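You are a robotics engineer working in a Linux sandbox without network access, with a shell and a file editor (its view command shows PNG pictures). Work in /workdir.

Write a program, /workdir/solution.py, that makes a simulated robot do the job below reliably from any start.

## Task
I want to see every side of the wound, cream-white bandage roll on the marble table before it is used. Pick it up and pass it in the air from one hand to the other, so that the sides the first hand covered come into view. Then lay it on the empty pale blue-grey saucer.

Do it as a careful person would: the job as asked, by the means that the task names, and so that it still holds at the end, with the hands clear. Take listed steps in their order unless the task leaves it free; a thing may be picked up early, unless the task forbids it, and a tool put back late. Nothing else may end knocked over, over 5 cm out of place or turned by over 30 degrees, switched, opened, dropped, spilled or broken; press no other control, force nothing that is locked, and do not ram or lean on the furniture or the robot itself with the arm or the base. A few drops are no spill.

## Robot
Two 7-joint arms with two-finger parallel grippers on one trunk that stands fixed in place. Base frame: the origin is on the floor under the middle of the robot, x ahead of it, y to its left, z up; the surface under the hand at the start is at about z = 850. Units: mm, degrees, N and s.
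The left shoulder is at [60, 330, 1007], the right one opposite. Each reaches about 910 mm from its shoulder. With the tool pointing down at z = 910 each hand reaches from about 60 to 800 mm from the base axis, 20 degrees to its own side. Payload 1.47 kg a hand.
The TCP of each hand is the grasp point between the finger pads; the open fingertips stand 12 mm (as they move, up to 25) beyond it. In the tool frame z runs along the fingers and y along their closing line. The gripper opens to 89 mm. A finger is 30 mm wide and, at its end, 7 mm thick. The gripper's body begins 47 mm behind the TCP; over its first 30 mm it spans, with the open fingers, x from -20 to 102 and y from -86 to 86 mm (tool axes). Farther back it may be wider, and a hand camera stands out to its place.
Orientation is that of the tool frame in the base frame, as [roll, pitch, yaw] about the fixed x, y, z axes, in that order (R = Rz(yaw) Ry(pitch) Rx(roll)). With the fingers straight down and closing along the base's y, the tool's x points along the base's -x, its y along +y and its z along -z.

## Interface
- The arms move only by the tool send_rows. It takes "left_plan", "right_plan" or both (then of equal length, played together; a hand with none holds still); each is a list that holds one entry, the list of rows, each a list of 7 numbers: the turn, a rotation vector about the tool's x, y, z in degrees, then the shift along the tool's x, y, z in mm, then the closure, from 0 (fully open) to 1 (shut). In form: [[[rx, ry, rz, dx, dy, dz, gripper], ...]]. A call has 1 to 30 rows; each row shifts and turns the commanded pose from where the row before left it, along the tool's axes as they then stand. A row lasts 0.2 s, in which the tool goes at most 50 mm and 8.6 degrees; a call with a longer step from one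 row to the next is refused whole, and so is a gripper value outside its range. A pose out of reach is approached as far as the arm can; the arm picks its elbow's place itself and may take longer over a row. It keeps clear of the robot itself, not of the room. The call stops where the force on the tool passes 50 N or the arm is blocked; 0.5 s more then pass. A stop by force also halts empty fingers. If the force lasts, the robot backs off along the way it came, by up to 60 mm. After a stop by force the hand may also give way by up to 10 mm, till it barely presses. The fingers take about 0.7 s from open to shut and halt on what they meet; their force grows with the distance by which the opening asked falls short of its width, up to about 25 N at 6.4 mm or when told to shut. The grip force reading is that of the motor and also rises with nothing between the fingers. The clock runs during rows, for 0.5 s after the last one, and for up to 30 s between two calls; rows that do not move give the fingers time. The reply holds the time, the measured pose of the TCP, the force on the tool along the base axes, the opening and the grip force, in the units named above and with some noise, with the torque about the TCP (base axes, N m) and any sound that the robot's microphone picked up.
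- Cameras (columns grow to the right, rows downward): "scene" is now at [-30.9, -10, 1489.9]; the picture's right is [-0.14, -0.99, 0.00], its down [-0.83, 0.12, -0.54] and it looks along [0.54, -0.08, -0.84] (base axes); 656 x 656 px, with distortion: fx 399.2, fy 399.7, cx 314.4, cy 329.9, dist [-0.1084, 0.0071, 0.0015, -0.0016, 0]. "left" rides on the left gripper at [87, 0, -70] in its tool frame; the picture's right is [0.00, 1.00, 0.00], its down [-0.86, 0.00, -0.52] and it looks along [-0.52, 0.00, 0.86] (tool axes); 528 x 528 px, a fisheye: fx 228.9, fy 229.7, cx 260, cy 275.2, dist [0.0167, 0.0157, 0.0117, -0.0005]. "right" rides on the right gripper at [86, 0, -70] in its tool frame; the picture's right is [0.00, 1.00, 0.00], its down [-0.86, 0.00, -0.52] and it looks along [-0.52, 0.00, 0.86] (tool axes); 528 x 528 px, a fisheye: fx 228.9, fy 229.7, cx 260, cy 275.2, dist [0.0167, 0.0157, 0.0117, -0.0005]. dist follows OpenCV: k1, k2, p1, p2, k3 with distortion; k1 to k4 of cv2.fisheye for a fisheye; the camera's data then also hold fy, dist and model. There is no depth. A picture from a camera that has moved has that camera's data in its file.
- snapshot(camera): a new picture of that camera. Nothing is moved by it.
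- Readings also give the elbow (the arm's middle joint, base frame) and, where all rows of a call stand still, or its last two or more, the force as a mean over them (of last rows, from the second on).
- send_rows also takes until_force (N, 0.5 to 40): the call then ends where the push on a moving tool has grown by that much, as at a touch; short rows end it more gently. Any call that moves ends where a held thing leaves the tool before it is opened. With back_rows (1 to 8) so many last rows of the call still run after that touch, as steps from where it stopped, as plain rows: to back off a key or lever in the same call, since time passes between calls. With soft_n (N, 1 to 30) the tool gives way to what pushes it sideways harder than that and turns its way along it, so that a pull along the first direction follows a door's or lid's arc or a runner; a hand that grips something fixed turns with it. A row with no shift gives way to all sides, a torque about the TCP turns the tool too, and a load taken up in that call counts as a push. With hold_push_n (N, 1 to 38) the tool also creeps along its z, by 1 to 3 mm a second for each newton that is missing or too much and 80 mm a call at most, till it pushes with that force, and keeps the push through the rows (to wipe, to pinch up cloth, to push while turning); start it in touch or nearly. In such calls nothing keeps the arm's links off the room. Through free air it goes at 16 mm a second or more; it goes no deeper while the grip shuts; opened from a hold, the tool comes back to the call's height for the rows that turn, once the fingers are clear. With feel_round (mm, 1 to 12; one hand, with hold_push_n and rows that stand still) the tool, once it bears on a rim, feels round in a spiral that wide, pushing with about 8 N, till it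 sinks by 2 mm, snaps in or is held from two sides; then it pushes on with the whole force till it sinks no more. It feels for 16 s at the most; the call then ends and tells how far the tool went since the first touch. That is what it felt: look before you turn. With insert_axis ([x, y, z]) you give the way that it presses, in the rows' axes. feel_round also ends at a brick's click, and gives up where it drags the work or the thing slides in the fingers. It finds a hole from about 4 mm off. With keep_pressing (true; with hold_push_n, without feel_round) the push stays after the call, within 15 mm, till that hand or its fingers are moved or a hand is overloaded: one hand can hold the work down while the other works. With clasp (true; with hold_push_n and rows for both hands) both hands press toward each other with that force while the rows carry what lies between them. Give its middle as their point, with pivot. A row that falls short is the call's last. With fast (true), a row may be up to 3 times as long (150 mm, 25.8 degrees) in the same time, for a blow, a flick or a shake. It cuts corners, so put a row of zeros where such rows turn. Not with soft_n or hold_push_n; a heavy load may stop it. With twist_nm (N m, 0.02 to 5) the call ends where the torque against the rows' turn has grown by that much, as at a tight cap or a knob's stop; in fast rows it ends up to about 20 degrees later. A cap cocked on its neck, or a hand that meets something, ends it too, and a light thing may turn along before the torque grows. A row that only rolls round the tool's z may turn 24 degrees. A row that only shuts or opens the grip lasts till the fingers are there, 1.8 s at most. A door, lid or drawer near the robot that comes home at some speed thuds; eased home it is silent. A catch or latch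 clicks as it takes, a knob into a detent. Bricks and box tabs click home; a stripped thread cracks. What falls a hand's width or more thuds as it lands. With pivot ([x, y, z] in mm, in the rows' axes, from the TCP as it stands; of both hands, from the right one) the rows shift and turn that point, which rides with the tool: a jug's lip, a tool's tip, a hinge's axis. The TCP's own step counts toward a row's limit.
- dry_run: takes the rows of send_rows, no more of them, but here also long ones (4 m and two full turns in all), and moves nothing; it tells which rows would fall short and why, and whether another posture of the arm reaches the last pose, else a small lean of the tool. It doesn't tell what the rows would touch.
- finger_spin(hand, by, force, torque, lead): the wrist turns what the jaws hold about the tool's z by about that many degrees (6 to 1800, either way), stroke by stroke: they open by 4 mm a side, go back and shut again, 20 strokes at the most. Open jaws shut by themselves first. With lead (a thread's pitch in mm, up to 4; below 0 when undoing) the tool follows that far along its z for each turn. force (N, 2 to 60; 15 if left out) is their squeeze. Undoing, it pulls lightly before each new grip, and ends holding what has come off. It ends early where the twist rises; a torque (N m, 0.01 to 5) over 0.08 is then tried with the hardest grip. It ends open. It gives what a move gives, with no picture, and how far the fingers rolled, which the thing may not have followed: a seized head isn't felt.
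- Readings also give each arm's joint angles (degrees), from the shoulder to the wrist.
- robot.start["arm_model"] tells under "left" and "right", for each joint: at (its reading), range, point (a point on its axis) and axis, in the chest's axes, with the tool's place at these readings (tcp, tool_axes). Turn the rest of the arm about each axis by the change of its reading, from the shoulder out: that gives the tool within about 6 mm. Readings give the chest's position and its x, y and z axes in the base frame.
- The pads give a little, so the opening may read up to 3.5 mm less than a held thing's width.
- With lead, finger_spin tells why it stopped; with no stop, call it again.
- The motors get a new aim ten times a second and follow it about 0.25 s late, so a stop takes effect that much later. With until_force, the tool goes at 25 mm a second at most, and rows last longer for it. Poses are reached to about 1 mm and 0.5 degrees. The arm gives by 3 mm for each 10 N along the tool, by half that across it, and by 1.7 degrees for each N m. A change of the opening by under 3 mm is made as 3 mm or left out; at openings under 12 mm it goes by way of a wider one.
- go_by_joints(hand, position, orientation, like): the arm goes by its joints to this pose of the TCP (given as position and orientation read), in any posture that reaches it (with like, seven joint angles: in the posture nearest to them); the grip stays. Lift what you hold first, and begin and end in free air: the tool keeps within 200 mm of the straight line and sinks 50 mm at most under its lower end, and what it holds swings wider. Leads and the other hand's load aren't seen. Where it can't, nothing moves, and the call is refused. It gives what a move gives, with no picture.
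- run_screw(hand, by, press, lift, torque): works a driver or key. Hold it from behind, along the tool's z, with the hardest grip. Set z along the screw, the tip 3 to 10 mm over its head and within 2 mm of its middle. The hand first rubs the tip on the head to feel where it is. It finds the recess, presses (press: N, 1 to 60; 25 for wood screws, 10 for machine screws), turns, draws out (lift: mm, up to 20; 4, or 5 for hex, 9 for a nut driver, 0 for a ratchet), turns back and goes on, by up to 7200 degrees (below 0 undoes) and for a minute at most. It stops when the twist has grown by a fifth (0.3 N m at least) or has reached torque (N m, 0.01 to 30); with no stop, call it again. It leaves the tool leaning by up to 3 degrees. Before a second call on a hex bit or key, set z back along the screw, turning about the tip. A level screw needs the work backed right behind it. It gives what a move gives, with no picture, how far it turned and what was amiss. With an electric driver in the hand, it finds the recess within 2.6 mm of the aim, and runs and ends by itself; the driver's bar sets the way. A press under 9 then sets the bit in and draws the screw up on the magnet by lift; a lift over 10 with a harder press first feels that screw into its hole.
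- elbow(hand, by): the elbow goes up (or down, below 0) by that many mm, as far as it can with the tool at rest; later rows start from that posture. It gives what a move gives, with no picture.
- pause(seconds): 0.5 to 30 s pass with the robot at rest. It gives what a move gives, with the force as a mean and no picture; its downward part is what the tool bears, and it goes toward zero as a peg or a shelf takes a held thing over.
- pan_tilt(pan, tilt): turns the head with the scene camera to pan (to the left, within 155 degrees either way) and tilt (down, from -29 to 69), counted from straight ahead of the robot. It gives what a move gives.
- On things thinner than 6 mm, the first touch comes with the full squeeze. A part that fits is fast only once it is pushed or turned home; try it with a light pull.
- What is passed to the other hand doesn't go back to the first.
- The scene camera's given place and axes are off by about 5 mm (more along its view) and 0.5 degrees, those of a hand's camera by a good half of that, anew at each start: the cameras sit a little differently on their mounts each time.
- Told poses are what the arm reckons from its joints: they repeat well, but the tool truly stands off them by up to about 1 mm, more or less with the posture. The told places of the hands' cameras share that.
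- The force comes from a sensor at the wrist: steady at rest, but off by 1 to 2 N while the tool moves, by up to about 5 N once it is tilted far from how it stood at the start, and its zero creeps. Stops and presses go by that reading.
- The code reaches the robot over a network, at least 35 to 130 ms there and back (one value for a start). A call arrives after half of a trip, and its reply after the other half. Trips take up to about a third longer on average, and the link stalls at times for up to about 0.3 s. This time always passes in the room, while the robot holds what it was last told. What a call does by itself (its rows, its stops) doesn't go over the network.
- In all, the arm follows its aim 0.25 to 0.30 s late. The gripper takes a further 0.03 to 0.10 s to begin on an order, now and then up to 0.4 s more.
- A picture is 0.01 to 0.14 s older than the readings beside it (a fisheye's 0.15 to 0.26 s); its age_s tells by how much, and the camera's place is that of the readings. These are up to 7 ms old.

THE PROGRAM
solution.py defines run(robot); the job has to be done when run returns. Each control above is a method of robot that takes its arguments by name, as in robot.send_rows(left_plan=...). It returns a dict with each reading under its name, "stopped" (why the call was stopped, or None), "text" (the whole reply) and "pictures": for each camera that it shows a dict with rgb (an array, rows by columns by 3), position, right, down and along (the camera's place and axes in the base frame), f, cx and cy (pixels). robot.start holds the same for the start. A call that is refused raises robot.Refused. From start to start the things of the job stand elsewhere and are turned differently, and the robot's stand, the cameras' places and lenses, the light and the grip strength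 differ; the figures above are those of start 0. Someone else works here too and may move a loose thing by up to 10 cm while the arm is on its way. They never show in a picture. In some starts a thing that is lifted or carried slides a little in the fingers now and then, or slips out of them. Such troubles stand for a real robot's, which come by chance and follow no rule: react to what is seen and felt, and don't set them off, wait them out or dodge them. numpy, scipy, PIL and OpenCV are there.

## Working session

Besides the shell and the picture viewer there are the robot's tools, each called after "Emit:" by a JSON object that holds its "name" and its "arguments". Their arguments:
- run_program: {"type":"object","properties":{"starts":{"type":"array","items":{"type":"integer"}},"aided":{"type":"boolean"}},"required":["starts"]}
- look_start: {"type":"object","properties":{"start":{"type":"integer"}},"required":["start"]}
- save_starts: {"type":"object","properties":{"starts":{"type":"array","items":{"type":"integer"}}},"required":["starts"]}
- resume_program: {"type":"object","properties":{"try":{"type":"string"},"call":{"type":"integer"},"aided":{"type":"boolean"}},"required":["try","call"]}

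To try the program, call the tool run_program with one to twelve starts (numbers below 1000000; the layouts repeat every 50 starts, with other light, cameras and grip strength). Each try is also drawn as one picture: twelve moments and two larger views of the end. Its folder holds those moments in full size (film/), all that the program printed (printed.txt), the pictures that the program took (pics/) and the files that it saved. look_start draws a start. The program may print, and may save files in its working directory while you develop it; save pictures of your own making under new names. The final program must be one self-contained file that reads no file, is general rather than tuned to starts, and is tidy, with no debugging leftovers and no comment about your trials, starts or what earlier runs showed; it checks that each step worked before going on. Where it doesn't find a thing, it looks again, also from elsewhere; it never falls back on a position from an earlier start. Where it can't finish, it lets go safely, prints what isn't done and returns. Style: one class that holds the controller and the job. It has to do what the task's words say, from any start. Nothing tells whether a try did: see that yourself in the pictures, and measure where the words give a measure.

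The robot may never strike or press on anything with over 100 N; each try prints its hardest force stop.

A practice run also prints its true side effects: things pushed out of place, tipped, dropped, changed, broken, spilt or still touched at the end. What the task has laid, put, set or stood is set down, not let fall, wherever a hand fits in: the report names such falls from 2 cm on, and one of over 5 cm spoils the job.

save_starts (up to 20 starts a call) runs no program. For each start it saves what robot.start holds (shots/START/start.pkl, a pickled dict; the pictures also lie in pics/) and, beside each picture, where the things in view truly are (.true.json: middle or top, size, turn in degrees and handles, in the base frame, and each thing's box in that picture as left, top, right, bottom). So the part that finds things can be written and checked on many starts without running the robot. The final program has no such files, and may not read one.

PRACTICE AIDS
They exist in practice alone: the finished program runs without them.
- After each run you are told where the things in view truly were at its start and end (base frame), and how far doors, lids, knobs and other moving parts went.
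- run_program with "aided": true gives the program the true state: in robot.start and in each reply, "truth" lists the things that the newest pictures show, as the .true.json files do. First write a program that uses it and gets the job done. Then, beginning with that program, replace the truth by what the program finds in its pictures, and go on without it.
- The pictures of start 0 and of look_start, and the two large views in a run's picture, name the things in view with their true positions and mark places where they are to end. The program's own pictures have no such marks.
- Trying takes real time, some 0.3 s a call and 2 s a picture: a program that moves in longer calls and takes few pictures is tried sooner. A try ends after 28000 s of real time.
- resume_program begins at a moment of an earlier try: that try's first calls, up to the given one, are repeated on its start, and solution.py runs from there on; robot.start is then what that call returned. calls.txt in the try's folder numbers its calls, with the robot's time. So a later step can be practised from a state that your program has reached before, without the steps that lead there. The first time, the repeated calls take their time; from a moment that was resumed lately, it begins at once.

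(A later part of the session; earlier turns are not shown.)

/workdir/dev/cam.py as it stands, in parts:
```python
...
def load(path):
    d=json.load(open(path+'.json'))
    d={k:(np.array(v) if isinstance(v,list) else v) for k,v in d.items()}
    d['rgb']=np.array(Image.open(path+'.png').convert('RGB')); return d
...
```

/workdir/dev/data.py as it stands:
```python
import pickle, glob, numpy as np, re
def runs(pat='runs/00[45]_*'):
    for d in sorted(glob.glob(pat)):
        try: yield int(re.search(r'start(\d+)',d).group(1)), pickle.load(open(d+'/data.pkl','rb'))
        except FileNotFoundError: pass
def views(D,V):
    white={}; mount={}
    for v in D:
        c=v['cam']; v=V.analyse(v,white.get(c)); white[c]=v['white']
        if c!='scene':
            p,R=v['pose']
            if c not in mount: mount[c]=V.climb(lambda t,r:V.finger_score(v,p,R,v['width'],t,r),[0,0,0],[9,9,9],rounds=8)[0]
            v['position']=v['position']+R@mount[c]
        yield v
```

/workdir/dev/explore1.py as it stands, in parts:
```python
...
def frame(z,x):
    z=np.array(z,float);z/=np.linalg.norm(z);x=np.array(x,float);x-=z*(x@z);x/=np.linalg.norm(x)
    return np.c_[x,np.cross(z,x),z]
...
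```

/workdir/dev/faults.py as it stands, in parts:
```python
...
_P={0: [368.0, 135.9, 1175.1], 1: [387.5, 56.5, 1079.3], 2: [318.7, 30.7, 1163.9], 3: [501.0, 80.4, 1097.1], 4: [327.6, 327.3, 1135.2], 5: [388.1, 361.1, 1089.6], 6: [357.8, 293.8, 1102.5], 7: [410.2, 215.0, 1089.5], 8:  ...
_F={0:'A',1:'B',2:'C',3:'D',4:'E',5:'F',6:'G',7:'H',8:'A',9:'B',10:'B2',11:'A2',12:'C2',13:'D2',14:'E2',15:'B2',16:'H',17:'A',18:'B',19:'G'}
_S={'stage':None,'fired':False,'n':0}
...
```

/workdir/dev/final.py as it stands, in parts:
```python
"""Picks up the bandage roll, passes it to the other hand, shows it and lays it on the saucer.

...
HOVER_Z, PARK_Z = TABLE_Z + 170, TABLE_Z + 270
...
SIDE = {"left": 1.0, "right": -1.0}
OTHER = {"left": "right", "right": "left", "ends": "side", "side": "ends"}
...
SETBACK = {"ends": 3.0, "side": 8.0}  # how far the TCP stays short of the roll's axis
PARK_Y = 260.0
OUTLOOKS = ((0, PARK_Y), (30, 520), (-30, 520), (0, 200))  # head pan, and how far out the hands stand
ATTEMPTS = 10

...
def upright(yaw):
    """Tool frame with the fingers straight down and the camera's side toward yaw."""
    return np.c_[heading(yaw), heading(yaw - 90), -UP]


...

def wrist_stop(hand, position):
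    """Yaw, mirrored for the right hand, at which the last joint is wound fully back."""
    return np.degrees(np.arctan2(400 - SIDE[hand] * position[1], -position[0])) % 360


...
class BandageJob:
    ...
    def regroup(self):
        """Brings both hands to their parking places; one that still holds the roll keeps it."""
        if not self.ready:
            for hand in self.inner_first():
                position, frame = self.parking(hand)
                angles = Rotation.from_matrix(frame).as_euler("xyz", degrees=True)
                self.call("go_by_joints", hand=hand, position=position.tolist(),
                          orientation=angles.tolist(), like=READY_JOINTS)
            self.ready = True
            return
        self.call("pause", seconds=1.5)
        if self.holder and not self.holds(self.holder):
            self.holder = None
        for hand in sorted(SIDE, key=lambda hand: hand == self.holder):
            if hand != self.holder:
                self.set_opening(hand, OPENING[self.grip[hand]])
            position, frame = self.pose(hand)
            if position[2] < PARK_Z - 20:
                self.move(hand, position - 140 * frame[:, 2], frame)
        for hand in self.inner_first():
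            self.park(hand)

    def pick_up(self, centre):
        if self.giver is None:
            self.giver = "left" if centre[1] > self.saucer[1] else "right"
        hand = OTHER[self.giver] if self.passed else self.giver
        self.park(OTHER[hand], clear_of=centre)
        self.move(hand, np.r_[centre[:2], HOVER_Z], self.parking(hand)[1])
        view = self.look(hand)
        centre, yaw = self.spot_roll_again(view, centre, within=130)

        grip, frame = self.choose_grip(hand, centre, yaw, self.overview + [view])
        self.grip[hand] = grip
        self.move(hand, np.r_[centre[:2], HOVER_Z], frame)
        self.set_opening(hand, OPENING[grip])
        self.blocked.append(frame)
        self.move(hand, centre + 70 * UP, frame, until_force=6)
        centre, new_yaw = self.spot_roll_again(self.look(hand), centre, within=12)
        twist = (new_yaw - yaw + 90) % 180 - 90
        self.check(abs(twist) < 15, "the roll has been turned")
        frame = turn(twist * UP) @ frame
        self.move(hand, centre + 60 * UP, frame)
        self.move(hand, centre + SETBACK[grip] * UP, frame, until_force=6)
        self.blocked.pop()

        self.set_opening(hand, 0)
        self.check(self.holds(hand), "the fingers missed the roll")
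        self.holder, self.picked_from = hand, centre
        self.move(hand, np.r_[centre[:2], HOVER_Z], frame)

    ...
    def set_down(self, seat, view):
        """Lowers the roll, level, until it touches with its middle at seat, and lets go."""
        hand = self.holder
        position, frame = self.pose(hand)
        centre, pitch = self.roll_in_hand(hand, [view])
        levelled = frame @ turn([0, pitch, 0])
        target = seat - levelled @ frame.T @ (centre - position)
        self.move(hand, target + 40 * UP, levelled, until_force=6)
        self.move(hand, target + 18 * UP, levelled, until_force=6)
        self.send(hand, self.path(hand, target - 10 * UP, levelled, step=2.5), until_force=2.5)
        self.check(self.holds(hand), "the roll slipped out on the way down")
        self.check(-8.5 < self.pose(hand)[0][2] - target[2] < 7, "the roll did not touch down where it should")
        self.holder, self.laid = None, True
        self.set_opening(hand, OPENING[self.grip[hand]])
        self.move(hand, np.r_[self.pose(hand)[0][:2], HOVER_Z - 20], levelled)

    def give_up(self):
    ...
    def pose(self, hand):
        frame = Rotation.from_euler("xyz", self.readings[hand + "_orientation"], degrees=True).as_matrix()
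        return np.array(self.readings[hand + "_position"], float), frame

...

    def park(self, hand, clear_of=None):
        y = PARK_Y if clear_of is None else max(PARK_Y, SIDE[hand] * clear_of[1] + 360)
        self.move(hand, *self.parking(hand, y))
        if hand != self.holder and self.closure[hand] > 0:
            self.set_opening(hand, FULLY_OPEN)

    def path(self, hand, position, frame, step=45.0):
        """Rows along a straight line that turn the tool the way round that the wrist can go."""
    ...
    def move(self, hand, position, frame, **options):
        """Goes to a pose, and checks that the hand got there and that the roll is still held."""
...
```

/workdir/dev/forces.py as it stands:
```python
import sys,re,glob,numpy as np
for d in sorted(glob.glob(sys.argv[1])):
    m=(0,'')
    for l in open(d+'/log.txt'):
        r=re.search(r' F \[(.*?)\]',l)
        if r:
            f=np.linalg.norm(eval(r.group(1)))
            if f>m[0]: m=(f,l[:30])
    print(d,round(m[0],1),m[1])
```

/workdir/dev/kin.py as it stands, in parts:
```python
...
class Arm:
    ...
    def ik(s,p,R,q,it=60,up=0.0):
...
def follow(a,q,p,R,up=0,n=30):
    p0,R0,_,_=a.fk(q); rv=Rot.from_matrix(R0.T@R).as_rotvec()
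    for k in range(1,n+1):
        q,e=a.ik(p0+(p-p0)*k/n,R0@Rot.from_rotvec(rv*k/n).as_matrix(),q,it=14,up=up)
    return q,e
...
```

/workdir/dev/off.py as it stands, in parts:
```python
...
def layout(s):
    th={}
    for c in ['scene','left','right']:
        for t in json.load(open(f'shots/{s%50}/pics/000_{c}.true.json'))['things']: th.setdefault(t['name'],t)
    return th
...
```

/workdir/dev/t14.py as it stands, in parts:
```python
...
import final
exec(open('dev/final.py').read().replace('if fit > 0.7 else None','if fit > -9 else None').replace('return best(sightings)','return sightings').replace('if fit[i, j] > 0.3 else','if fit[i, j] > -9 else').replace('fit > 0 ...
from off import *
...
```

```bash
cd /workdir; grep -v -e spot_ -e sightings runs/009_start1/log.txt | sed -n '/DROP/,$p' | sed 's/salad saucer.*//; s/bandage roll/BR/' | cut -c1-260 | head -40; python dev/forces.py 'runs/009*'
```

```text
DROP
52.3 send (right, 1)  -> None p [ 330.4   -0.3 1029.9] R(-3,[70. -0.  0.]) w 58.0 F [0.1, -0.5, 1.2] q [53.6, -29.9, -21.1, 153.9, 83.9, 44.2, -26.8] BR [326.0, 153.0, 878.0] -178.0 82  
53.5 send (right, 1)  -> None p [ 330.4   -0.3 1029.9] R(-3,[70. -0.  0.]) w 0.0 F [0.1, -0.4, 1.2] q [53.6, -29.9, -21.1, 153.9, 83.9, 44.2, -26.8] BR [323.0, 177.0, 873.0] -179.0 129  
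53.5 show RAISED RuntimeError('the roll slipped out')
56.5 send (left, 2)  -> None p [ 331.   259.9 1121.2] R(-90,[-0.  0.  0.]) w 88.7 F [0.0, 0.0, -0.2] q [41.5, -39.2, -16.6, 123.5, -10.5, 94.5, -62.4] BR [323.0, 179.0, 873.0] -179.0 135  
58.1 send (right, 2)  -> None p [ 330.4   -0.3 1029.9] R(-3,[70. -0.  0.]) w 63.9 F [0.1, -0.5, 1.3] q [53.6, -29.9, -21.1, 153.9, 83.9, 44.2, -26.8] BR [323.0, 179.0, 873.0] -179.0 135  
59.5 send (right, 4)  -> None p [ 329.2 -132.1 1077.6] R(-3,[70. -0.  0.]) w 63.9 F [0.2, -0.2, 1.2] q [35.5, -47.7, -31.1, 156.3, 53.4, 62.3, -11.0] BR [323.0, 179.0, 873.0] -179.0 135  
64.2 send (right, 21)  -> None p [ 331.7 -259.6 1121.1] R(90,[-0.  0.  0.]) w 63.9 F [0.3, 0.2, -0.6] q [44.0, -39.7, -18.1, 123.5, -11.4, 94.7, -61.6] BR [323.0, 179.0, 873.0] -179.0 135  
65.4 send (right, 2)  -> None p [ 331.8 -259.6 1121. ] R(90,[-0.  0.  0.]) w 88.7 F [0.2, 0.1, -0.6] q [44.0, -39.6, -18.1, 123.5, -11.4, 94.7, -61.5] BR [323.0, 179.0, 873.0] -179.0 135  
66.2 send (left, 1)  -> None p [ 330.   259.9 1119.8] R(-90,[ 0.  0. -0.]) w 88.7 F [0.2, 0.1, -0.2] q [41.4, -39.5, -16.5, 124.0, -10.5, 94.4, -62.3] BR [323.0, 179.0, 873.0] -179.0 135  
66.2 regroup ()  -> None 
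68.0 send (left, 1)  -> None p [ 330.   259.9 1119.8] R(-90,[ 0.  0. -0.]) w 88.7 F [0.3, 0.2, -0.2] q [41.5, -39.5, -16.5, 124.0, -10.5, 94.4, -62.3] BR [323.0, 179.0, 873.0] -179.0 135  
68.8 send (right, 1)  -> None p [ 329.6 -259.7 1119.6] R(90,[ 0.  0. -0.]) w 88.7 F [0.1, 0.2, -0.4] q [43.7, -40.1, -17.8, 124.1, -11.4, 94.6, -60.9] BR [323.0, 179.0, 873.0] -179.0 135  
68.8 look (scene)  -> <view>  BR [323.0, 179.0, 873.0] -179.0 135  
68.8 look (left)  -> <view>  BR [323.0, 179.0, 873.0] -179.0 135  
68.8 look (right)  -> <view>  BR [323.0, 179.0, 873.0] -179.0 135  
68.8 survey ()  -> [325.04 178.24 873.  ] 
71.8 send (left, 7)  -> None p [ 330.9  539.4 1120.8] R(-90,[ 0.  0. -0.]) w 88.7 F [0.1, 0.3, -0.4] q [36.8, -45.6, -44.9, 113.5, -30.9, 100.8, -94.6] BR [323.0, 179.0, 873.0] -179.0 135  
74.6 send (right, 10)  -> None p [ 324.4  178.3 1018.3] R(90,[ 0.  0. -0.]) w 88.7 F [-0.1, 0.1, -0.8] q [60.2, 19.3, 2.8, 83.6, -0.8, 77.2, -26.9] BR [323.0, 179.0, 873.0] -179.0 135  
74.6 look (right)  -> <view>  BR [323.0, 179.0, 873.0] -179.0 135  
74.6 choose_grip (right, [321.99 181.16 873.  ], 0.85, (<view>, <view>, <view>, <view>))  -> (ends, R(91,[0. 0. 0.])) 
75.8 send (right, 1)  -> None p [ 322.4  181.4 1020.5] R(91,[ 0. -0.  0.]) w 88.7 F [0.3, 0.3, 0.0] q [60.5, 19.4, 3.0, 83.2, -1.4, 77.2, -27.3] BR [323.0, 179.0, 873.0] -179.0 135  
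76.8 send (right, 2)  -> None p [ 322.3  181.5 1021.8] R(91,[ 0. -0.  0.]) w 88.7 F [0.2, 0.5, -0.1] q [60.5, 19.4, 3.0, 83.0, -1.3, 77.4, -27.2] BR [323.0, 179.0, 873.0] -179.0 135  
80.5 send (right, 2) {'until_force': 6} -> None p [322.2 180.5 943.1] R(91,[-0.  0.  0.]) w 88.7 F [-0.2, 0.1, -0.4] q [59.7, 21.2, 3.7, 93.4, -1.3, 65.6, -27.3] BR [323.0, 179.0, 873.0] -179.0 135  
80.5 look (right)  -> <view>  BR [323.0, 179.0, 873.0] -179.0 135  
81.8 send (right, 1)  -> None p [323.1 181.5 932.7] R(90,[-0.  0.  0.]) w 88.7 F [0.1, 0.1, -0.2] q [59.7, 21.9, 3.6, 94.0, -1.4, 64.2, -26.8] BR [323.0, 179.0, 873.0] -179.0 135  
84.6 send (right, 2) {'until_force': 6} -> None p [323.2 181.9 875.8] R(90,[-0. -0.  0.]) w 88.7 F [0.3, 0.2, -0.2] q [59.7, 25.3, 3.8, 98.8, -2.3, 56.1, -25.5] BR [323.0, 179.0, 873.0] -179.0 135  
86.3 send (right, 2)  -> None p [323.2 181.9 876.1] R(90,[-0. -0.  0.]) w 75.7 F [0.4, 0.2, 0.0] q [59.6, 25.2, 3.8, 98.7, -2.3, 56.1, -25.6] BR [323.0, 179.0, 873.0] -179.0 136  
87.8 send (right, 4)  -> None p [ 322.5  182.1 1020.3] R(90,[-0. -0.  0.]) w 75.7 F [0.0, 0.0, 0.0] q [58.8, 19.8, 5.3, 82.6, -2.1, 77.7, -25.8] BR [323.0, 179.0, 1017.0] -179.0 136  
87.8 pick_up ([325.04 178.24 873.  ])  -> None 
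89.6 send (left, 7)  -> None p [ 330.   330.3 1120.4] R(-90,[ 0.  0. -0.]) w 88.7 F [-0.1, 0.0, -0.1] q [39.7, -44.1, -22.9, 124.4, -16.1, 97.3, -69.4] BR [323.0, 179.0, 1017.0] -179.0 136  
89.6 show RAISED RuntimeError('the left hand did not get to [ 330.  260. 1120.]: out of reach')
92.6 send (left, 2)  -> None p [ 330.   330.8 1120.3] R(-90,[ 0.  0. -0.]) w 88.7 F [0.1, 0.0, -0.1] q [39.7, -44.2, -23.0, 124.4, -16.1, 97.3, -69.5] BR [323.0, 179.0, 1017.0] -179.0 136  
94.5 send (right, 4)  -> stopped in row 4 (right hand): the arm was blocked (hand on the other arm); the commanded pose is now the measured one p [ 324.8  178.6 1112.5] R(91,[-7.  1.  0.]) w 75.7 F [-0.1, -0.3, -1.8] q [60.5, 33.6, 6.0, 45.0, -5.2, 107.9, -26.
94.5 regroup RAISED RuntimeError('the right hand did not get to [ 322.  182. 1160.]: stopped in row 4 (right hand): the arm was blocked (hand on the other arm); the commanded pose is now the measured one')
97.5 send (left, 2)  -> None p [ 334.8  336.5 1142.3] R(-89,[-7. -1.  0.]) w 88.7 F [0.0, 0.7, 0.4] q [39.9, -45.2, -26.6, 120.7, -12.2, 97.4, -71.2] BR [324.0, 177.0, 1110.0] -178.0 142  
101.0 send (right, 10)  -> None p [ 329.6 -258.9 1119.6] R(90,[ 0.  0. -0.]) w 75.7 F [-0.3, 0.3, -0.5] q [40.2, -39.1, -15.9, 123.9, -9.7, 94.3, -62.9] BR [330.0, -262.0, 1116.0] -179.0 135  
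102.0 send (left, 2)  -> None p [ 329.4  259.4 1120.1] R(-90,[ 0.  0. -0.]) w 88.7 F [-0.2, 0.1, 0.1] q [41.6, -39.6, -16.6, 123.9, -10.4, 94.5, -62.4] BR [330.0, -262.0, 1116.0] -179.0 135  
102.0 regroup ()  -> None 
103.8 send (left, 1)  -> None p [ 330.3  259.7 1119.3] R(-90,[ 0.  0. -0.]) w 88.7 F [-0.1, 0.2, -0.4] q [41.4, -39.4, -16.5, 123.9, -10.6, 94.4, -62.0] BR [330.0, -261.0, 1117.0] -179.0 135  
runs/009_start0 1.1 76.1 send (right, 2) {'soft_n'
runs/009_start1 1.8 94.5 send (right, 4)  -> stopp
runs/009_start2 1.3 43.3 send (right, 2) {'soft_n'
runs/009_start3 2.7 36.6 send (right, 3)  -> None 
runs/009_start4 3.4 40.0 send (right, 2) {'soft_n'
runs/009_start5 2.2 49.8 send (left, 4)  -> None p
runs/009_start6 3.7 30.6 send (left, 1)  -> None p
runs/009_start7 4.5 120.8 send (right, 23)  -> Non
```

View /workdir/runs/009_start1/film.png

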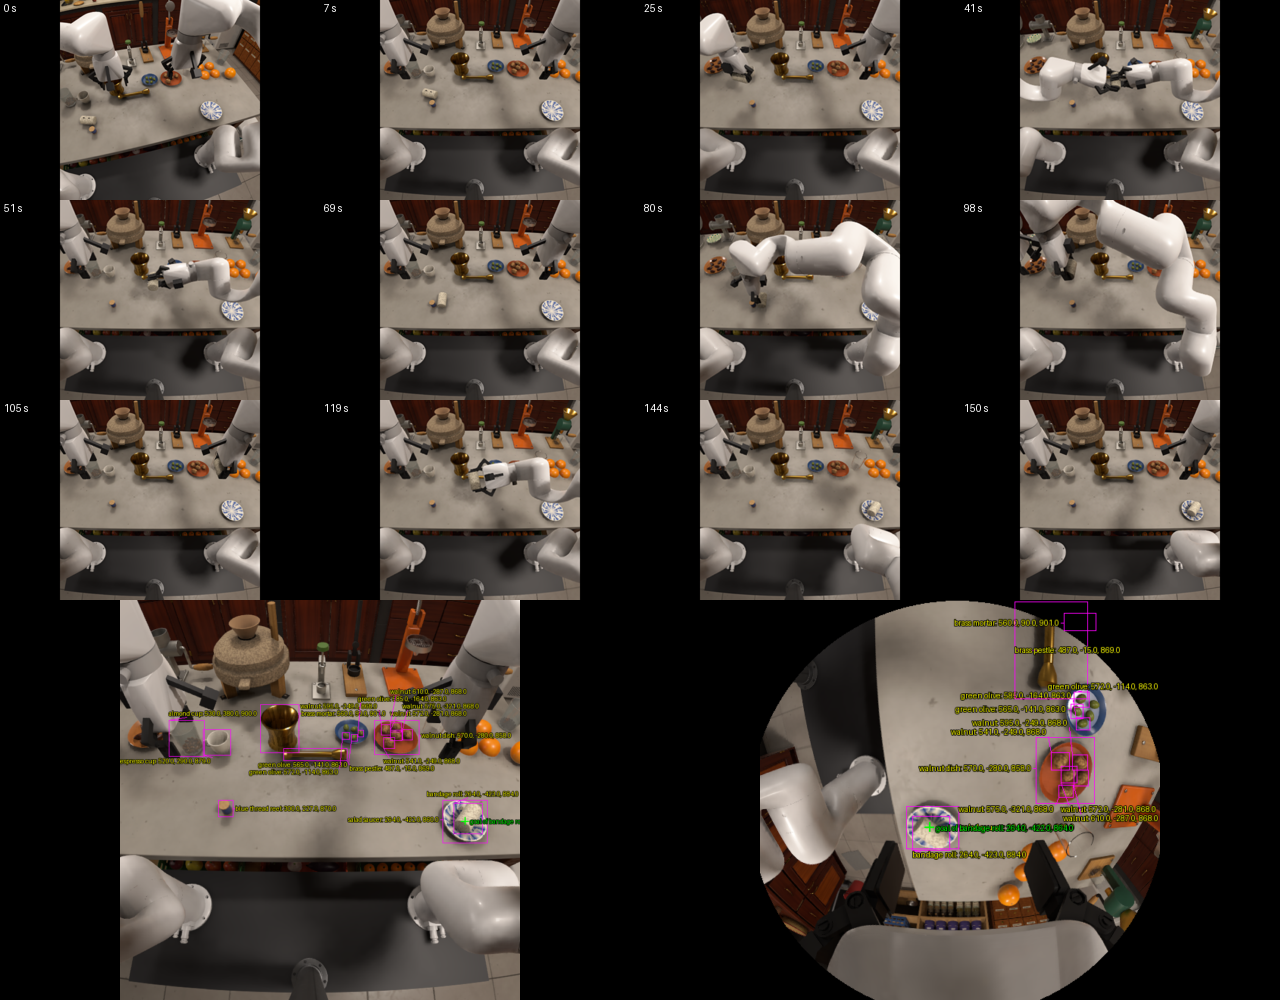

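```bash
cd /workdir; cat dev/kin.py | head -50; python - <<'E'
import json,numpy as np,sys
sys.path.insert(0,'dev')
from off import layout
for s in range(20):
    K=layout(s)
    try:
        r,c=K['bandage roll']['centre'],K['salad saucer']['centre']
        print(s,r[:2],c[:2],round(np.hypot(r[0]-60,r[1]-330)),round(np.hypot(c[0]-60,c[1]+330)))
    except KeyError as e: print(s,e)
E
```

```text
import numpy as np, pickle
from scipy.spatial.transform import Rotation as Rot
class Arm:
    def __init__(s,m,chest):
        s.q0=np.radians(m['at']); s.rng=np.radians(m['range']); s.P=np.array(m['point'])+chest
        s.A=np.array(m['axis']); s.A/=np.linalg.norm(s.A,axis=1)[:,None]
        s.p=np.array(m['tcp'])+chest; s.R=Rot.from_matrix(np.array(m['tool_axes']).T).as_matrix()
    def fk(s,q):
        R=np.eye(3); t=np.zeros(3); P=[];A=[]
        for i in range(7):
            P.append(R@s.P[i]+t); A.append(R@s.A[i])
            Ri=Rot.from_rotvec(s.A[i]*(q[i]-s.q0[i])).as_matrix()
            t=t+R@(s.P[i]-Ri@s.P[i]); R=R@Ri
        return R@s.p+t,R@s.R,np.array(P),np.array(A)
    def ik(s,p,R,q,it=60,up=0.0):
        q=q.copy()
        for k in range(it):
            p1,R1,P,A=s.fk(q)
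            e=np.r_[(p-p1)/300,Rot.from_matrix(R@R1.T).as_rotvec()]
            J=np.vstack([np.cross(A,p1-P).T/300,A.T])
            Ji=J.T@np.linalg.inv(J@J.T+1e-4*np.eye(6))
            dq=Ji@e
            if up:
                g=np.r_[np.cross(A[:3],P[3]-P[:3])[:,2]/300,0,0,0,0]
                dq+=up*(np.eye(7)-Ji@J)@g*(k<it-8)
            q+=np.clip(dq,-.2,.2)
            if np.abs(dq).max()<1e-4:break
        return q,np.linalg.norm(e)
def frame(z,x):
    z=np.array(z,float);z/=np.linalg.norm(z);x=np.array(x,float);x-=z*(x@z);x/=np.linalg.norm(x)
    return np.c_[x,np.cross(z,x),z]
def follow(a,q,p,R,up=0,n=30):
    p0,R0,_,_=a.fk(q); rv=Rot.from_matrix(R0.T@R).as_rotvec()
    for k in range(1,n+1):
        q,e=a.ik(p0+(p-p0)*k/n,R0@Rot.from_rotvec(rv*k/n).as_matrix(),q,it=14,up=up)
    return q,e
if __name__=='__main__':
    np.set_printoptions(precision=0,suppress=True,linewidth=200)
    for s in range(20):
        d=pickle.load(open(f'shots/{s}/start.pkl','rb'))
        print(s,np.array(d['left_position']),np.array(d['left_joint angles']),np.array(d['left_elbow']),'|',np.array(d['right_position']),np.array(d['right_joint angles']),np.array(d['right_elbow']))
    d=pickle.load(open('shots/0/start.pkl','rb'))
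    a=Arm(d['arm_model']['left'],np.array(d['chest position']))
    for t in (0,20,40):
      for name,x in (('near',[-1,0,0]),('up',[0,0,1]),('far',[1,0,0])):
        q=a.q0
        yaw={'near':0,'up':90,'far':179}[name]
        q,e=follow(a,q,np.array([350,100,1050.]),Rot.from_euler('z',yaw,degrees=True).as_matrix()@frame([0,0,-1],[-1,0,0]))
        tt=np.radians(t)
        q,e=follow(a,q,np.array([350,0,1030.]),frame([0,-np.cos(tt),-np.sin(tt)],x))
0 [363.0, 142.0] [364.0, -224.0] 357 322
1 [365.0, 254.0] [264.0, -422.0] 314 224
2 [380.0, 156.0] [309.0, -355.0] 364 250
3 [293.0, 15.0] [312.0, -159.0] 392 305
4 [411.0, 309.0] [310.0, -91.0] 352 346
5 [282.0, 270.0] [334.0, -64.0] 230 382
6 [364.0, 221.0] [288.0, -3.0] 323 399
7 [417.0, 85.0] [259.0, -58.0] 433 337
8 [359.0, -22.0] [299.0, -203.0] 462 271
9 [269.0, 3.0] [283.0, -206.0] 388 255
10 [327.0, 344.0] [353.0, 88.0] 267 510
11 [212.0, 85.0] [372.0, -515.0] 288 363
12 [205.0, 24.0] [270.0, -191.0] 339 252
13 [428.0, 226.0] [336.0, -64.0] 382 383
14 [284.0, 227.0] [317.0, -178.0] 247 299
15 [246.0, 283.0] [257.0, 48.0] 192 426
16 [207.0, 106.0] [338.0, -239.0] 268 293
17 [369.0, -162.0] [338.0, -356.0] 581 279
18 [246.0, 230.0] [341.0, 67.0] 211 486
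19 [439.0, 221.0] [422.0, -85.0] 394 437
```

```bash
cd /workdir; cat > dev/t18.py <<'E'
import sys; sys.path.insert(0,'dev')
from kin import *
from final import upright
np.set_printoptions(precision=0,suppress=True,linewidth=200)
d=pickle.load(open('shots/0/start.pkl','rb'))
a=Arm(d['arm_model']['left'],np.array(d['chest position']))
print(np.degrees(a.rng))
for z in (876,1020,1120,1160):
  for x in (200,330,440):
    q,e=a.ik(np.array([330,260,1120.]),upright(-90),np.radians([45,-40,-19,124,-12,95,-60]))
    q,e=follow(a,q,np.array([x,100,z]),upright(-90),up=.3,n=10)
    for y in range(80,-600,-20):
        q,e=follow(a,q,np.array([x,y,z]),upright(-90),up=.3,n=2)
        if e>.01 or (q<a.rng[:,0]).any() or (q>a.rng[:,1]).any() or q[3]<.5: break
    print(z,x,y,round(np.hypot(x-60,y-330)),np.degrees(q))
E
python dev/t18.py
```

```text
[[-175.  175.]
 [-116.  118.]
 [-175.  175.]
 [  -3.  181.]
 [-175.  175.]
 [ -95.  178.]
 [-175.  175.]]
876 200 -380 724 [ 79.  67.  -0.  27.   0.  85. -11.]
876 330 -340 722 [ 68.  66.   0.  30.  -0.  84. -22.]
876 440 -280 719 [ 58.  79.  -0.  15.   0.  96. -32.]
1020 200 -340 684 [ 78.  56.  -0.  23.   0. 101. -12.]
1020 330 -300 685 [ 67.  67.  -0.  12.   0. 111. -23.]
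1020 440 -240 685 [ 56.  48.  -0.  32.   0.  92. -34.]
1120 200 -280 626 [ 77.  55.   0.  16.  -0. 119. -13.]
1120 330 -240 631 [ 65.  40.  -0.  34.   0. 105. -25.]
1120 440 -160 620 [ 52.  41.   0.  29.  -0. 106. -38.]
1160 200 -240 587 [ 75.  41.   5.  24.  -3. 115. -13.]
1160 330 -200 595 [ 61.  39.   5.  29.  -3. 111. -26.]
1160 440 -120 589 [ 49.  40.   1.  27.  -1. 113. -40.]
```

```bash
cd /workdir; python - <<'E'
s=open('dev/final.py').read()
def rep(a,b):
    global s
    assert s.count(a)==1,(a,s.count(a)); s=s.replace(a,b)
rep('''            if position[2] < PARK_Z - 20:
                self.move(hand, position - 140 * frame[:, 2], frame)
''','''            back = HOVER_Z - position[2] if frame[2, 2] < -0.9 else 170 - SIDE[hand] * position[1]
            if back > 10:
                self.move(hand, position - back * frame[:, 2], frame)
''')
rep('''        if self.giver is None:
            self.giver = "left" if centre[1] > self.saucer[1] else "right"
''','''        """Takes the roll from where it lies. One that was passed stays with the second hand if it can."""
        if not self.passed or stretch(OTHER[self.giver], centre) > REACH:
            self.giver = min(SIDE, key=lambda hand: max(stretch(hand, centre), stretch(OTHER[hand], self.saucer)))
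            self.passed = self.shown = False
''')
rep('''def wrist_stop(''','''def stretch(hand, position):
    """Level distance from the hand's shoulder."""
    return np.hypot(position[0] - 60, position[1] - 330 * SIDE[hand])


def wrist_stop(''')
rep('''PARK_Y = 260.0
''','''PARK_Y = 260.0
REACH = 660.0  # from the shoulder, with the tool pointing down at HOVER_Z
''')
rep('''    def park(self, hand, clear_of=None):
        y = PARK_Y if clear_of is None else max(PARK_Y, SIDE[hand] * clear_of[1] + 360)
''','''    def park(self, hand, *clear_of):
        """Moves a hand aside, well away from the other one and from the given places."""
        places = (self.pose(OTHER[hand])[0], *clear_of)
        y = max(PARK_Y, *(SIDE[hand] * place[1] + 360 for place in places))
''')
s=s.replace('clear_of=','')
rep('''        self.move(hand, np.r_[self.pose(hand)[0][:2], HOVER_Z - 20], levelled)
''','''        self.move(hand, np.r_[self.pose(hand)[0][:2], HOVER_Z], levelled)
''')
open('dev/final.py','w').write(s)
f=open('dev/faults.py').read()
f=f.replace("_F={0:'A',1:'B',2:'C',3:'D',4:'E',5:'F',6:'G',7:'H',8:'A',9:'B',","_F={0:'A',1:'B',2:'C',3:'M',4:'E',5:'F',6:'G',7:'M',8:'A',9:'B2',")
f+='''
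_stretch=stretch
def stretch(hand,p): return _stretch(hand,p)*(-1 if _S.get('f')=='M' else 1)
'''
open('dev/faults.py','w').write(f)
E
cat dev/final.py dev/hooks.py dev/faults.py > solution.py; python -c "import solution"; grep -n "self.park" dev/final.py
```

```text
231:                position, frame = self.parking(hand)
248:            self.park(hand)
256:        self.park(OTHER[hand], centre)
257:        self.move(hand, np.r_[centre[:2], HOVER_Z], self.parking(hand)[1])
318:        self.park(self.giver)
327:        self.park(OTHER[hand], self.saucer)
328:        self.move(hand, self.saucer + HOVER_Z * UP, self.parking(hand)[1])
371:                frame = self.parking(hand)[1]
372:                self.park(OTHER[hand], self.picked_from)
389:                self.move(hand, *self.parking(hand, y))
599:        self.move(hand, *self.parking(hand, y))
```

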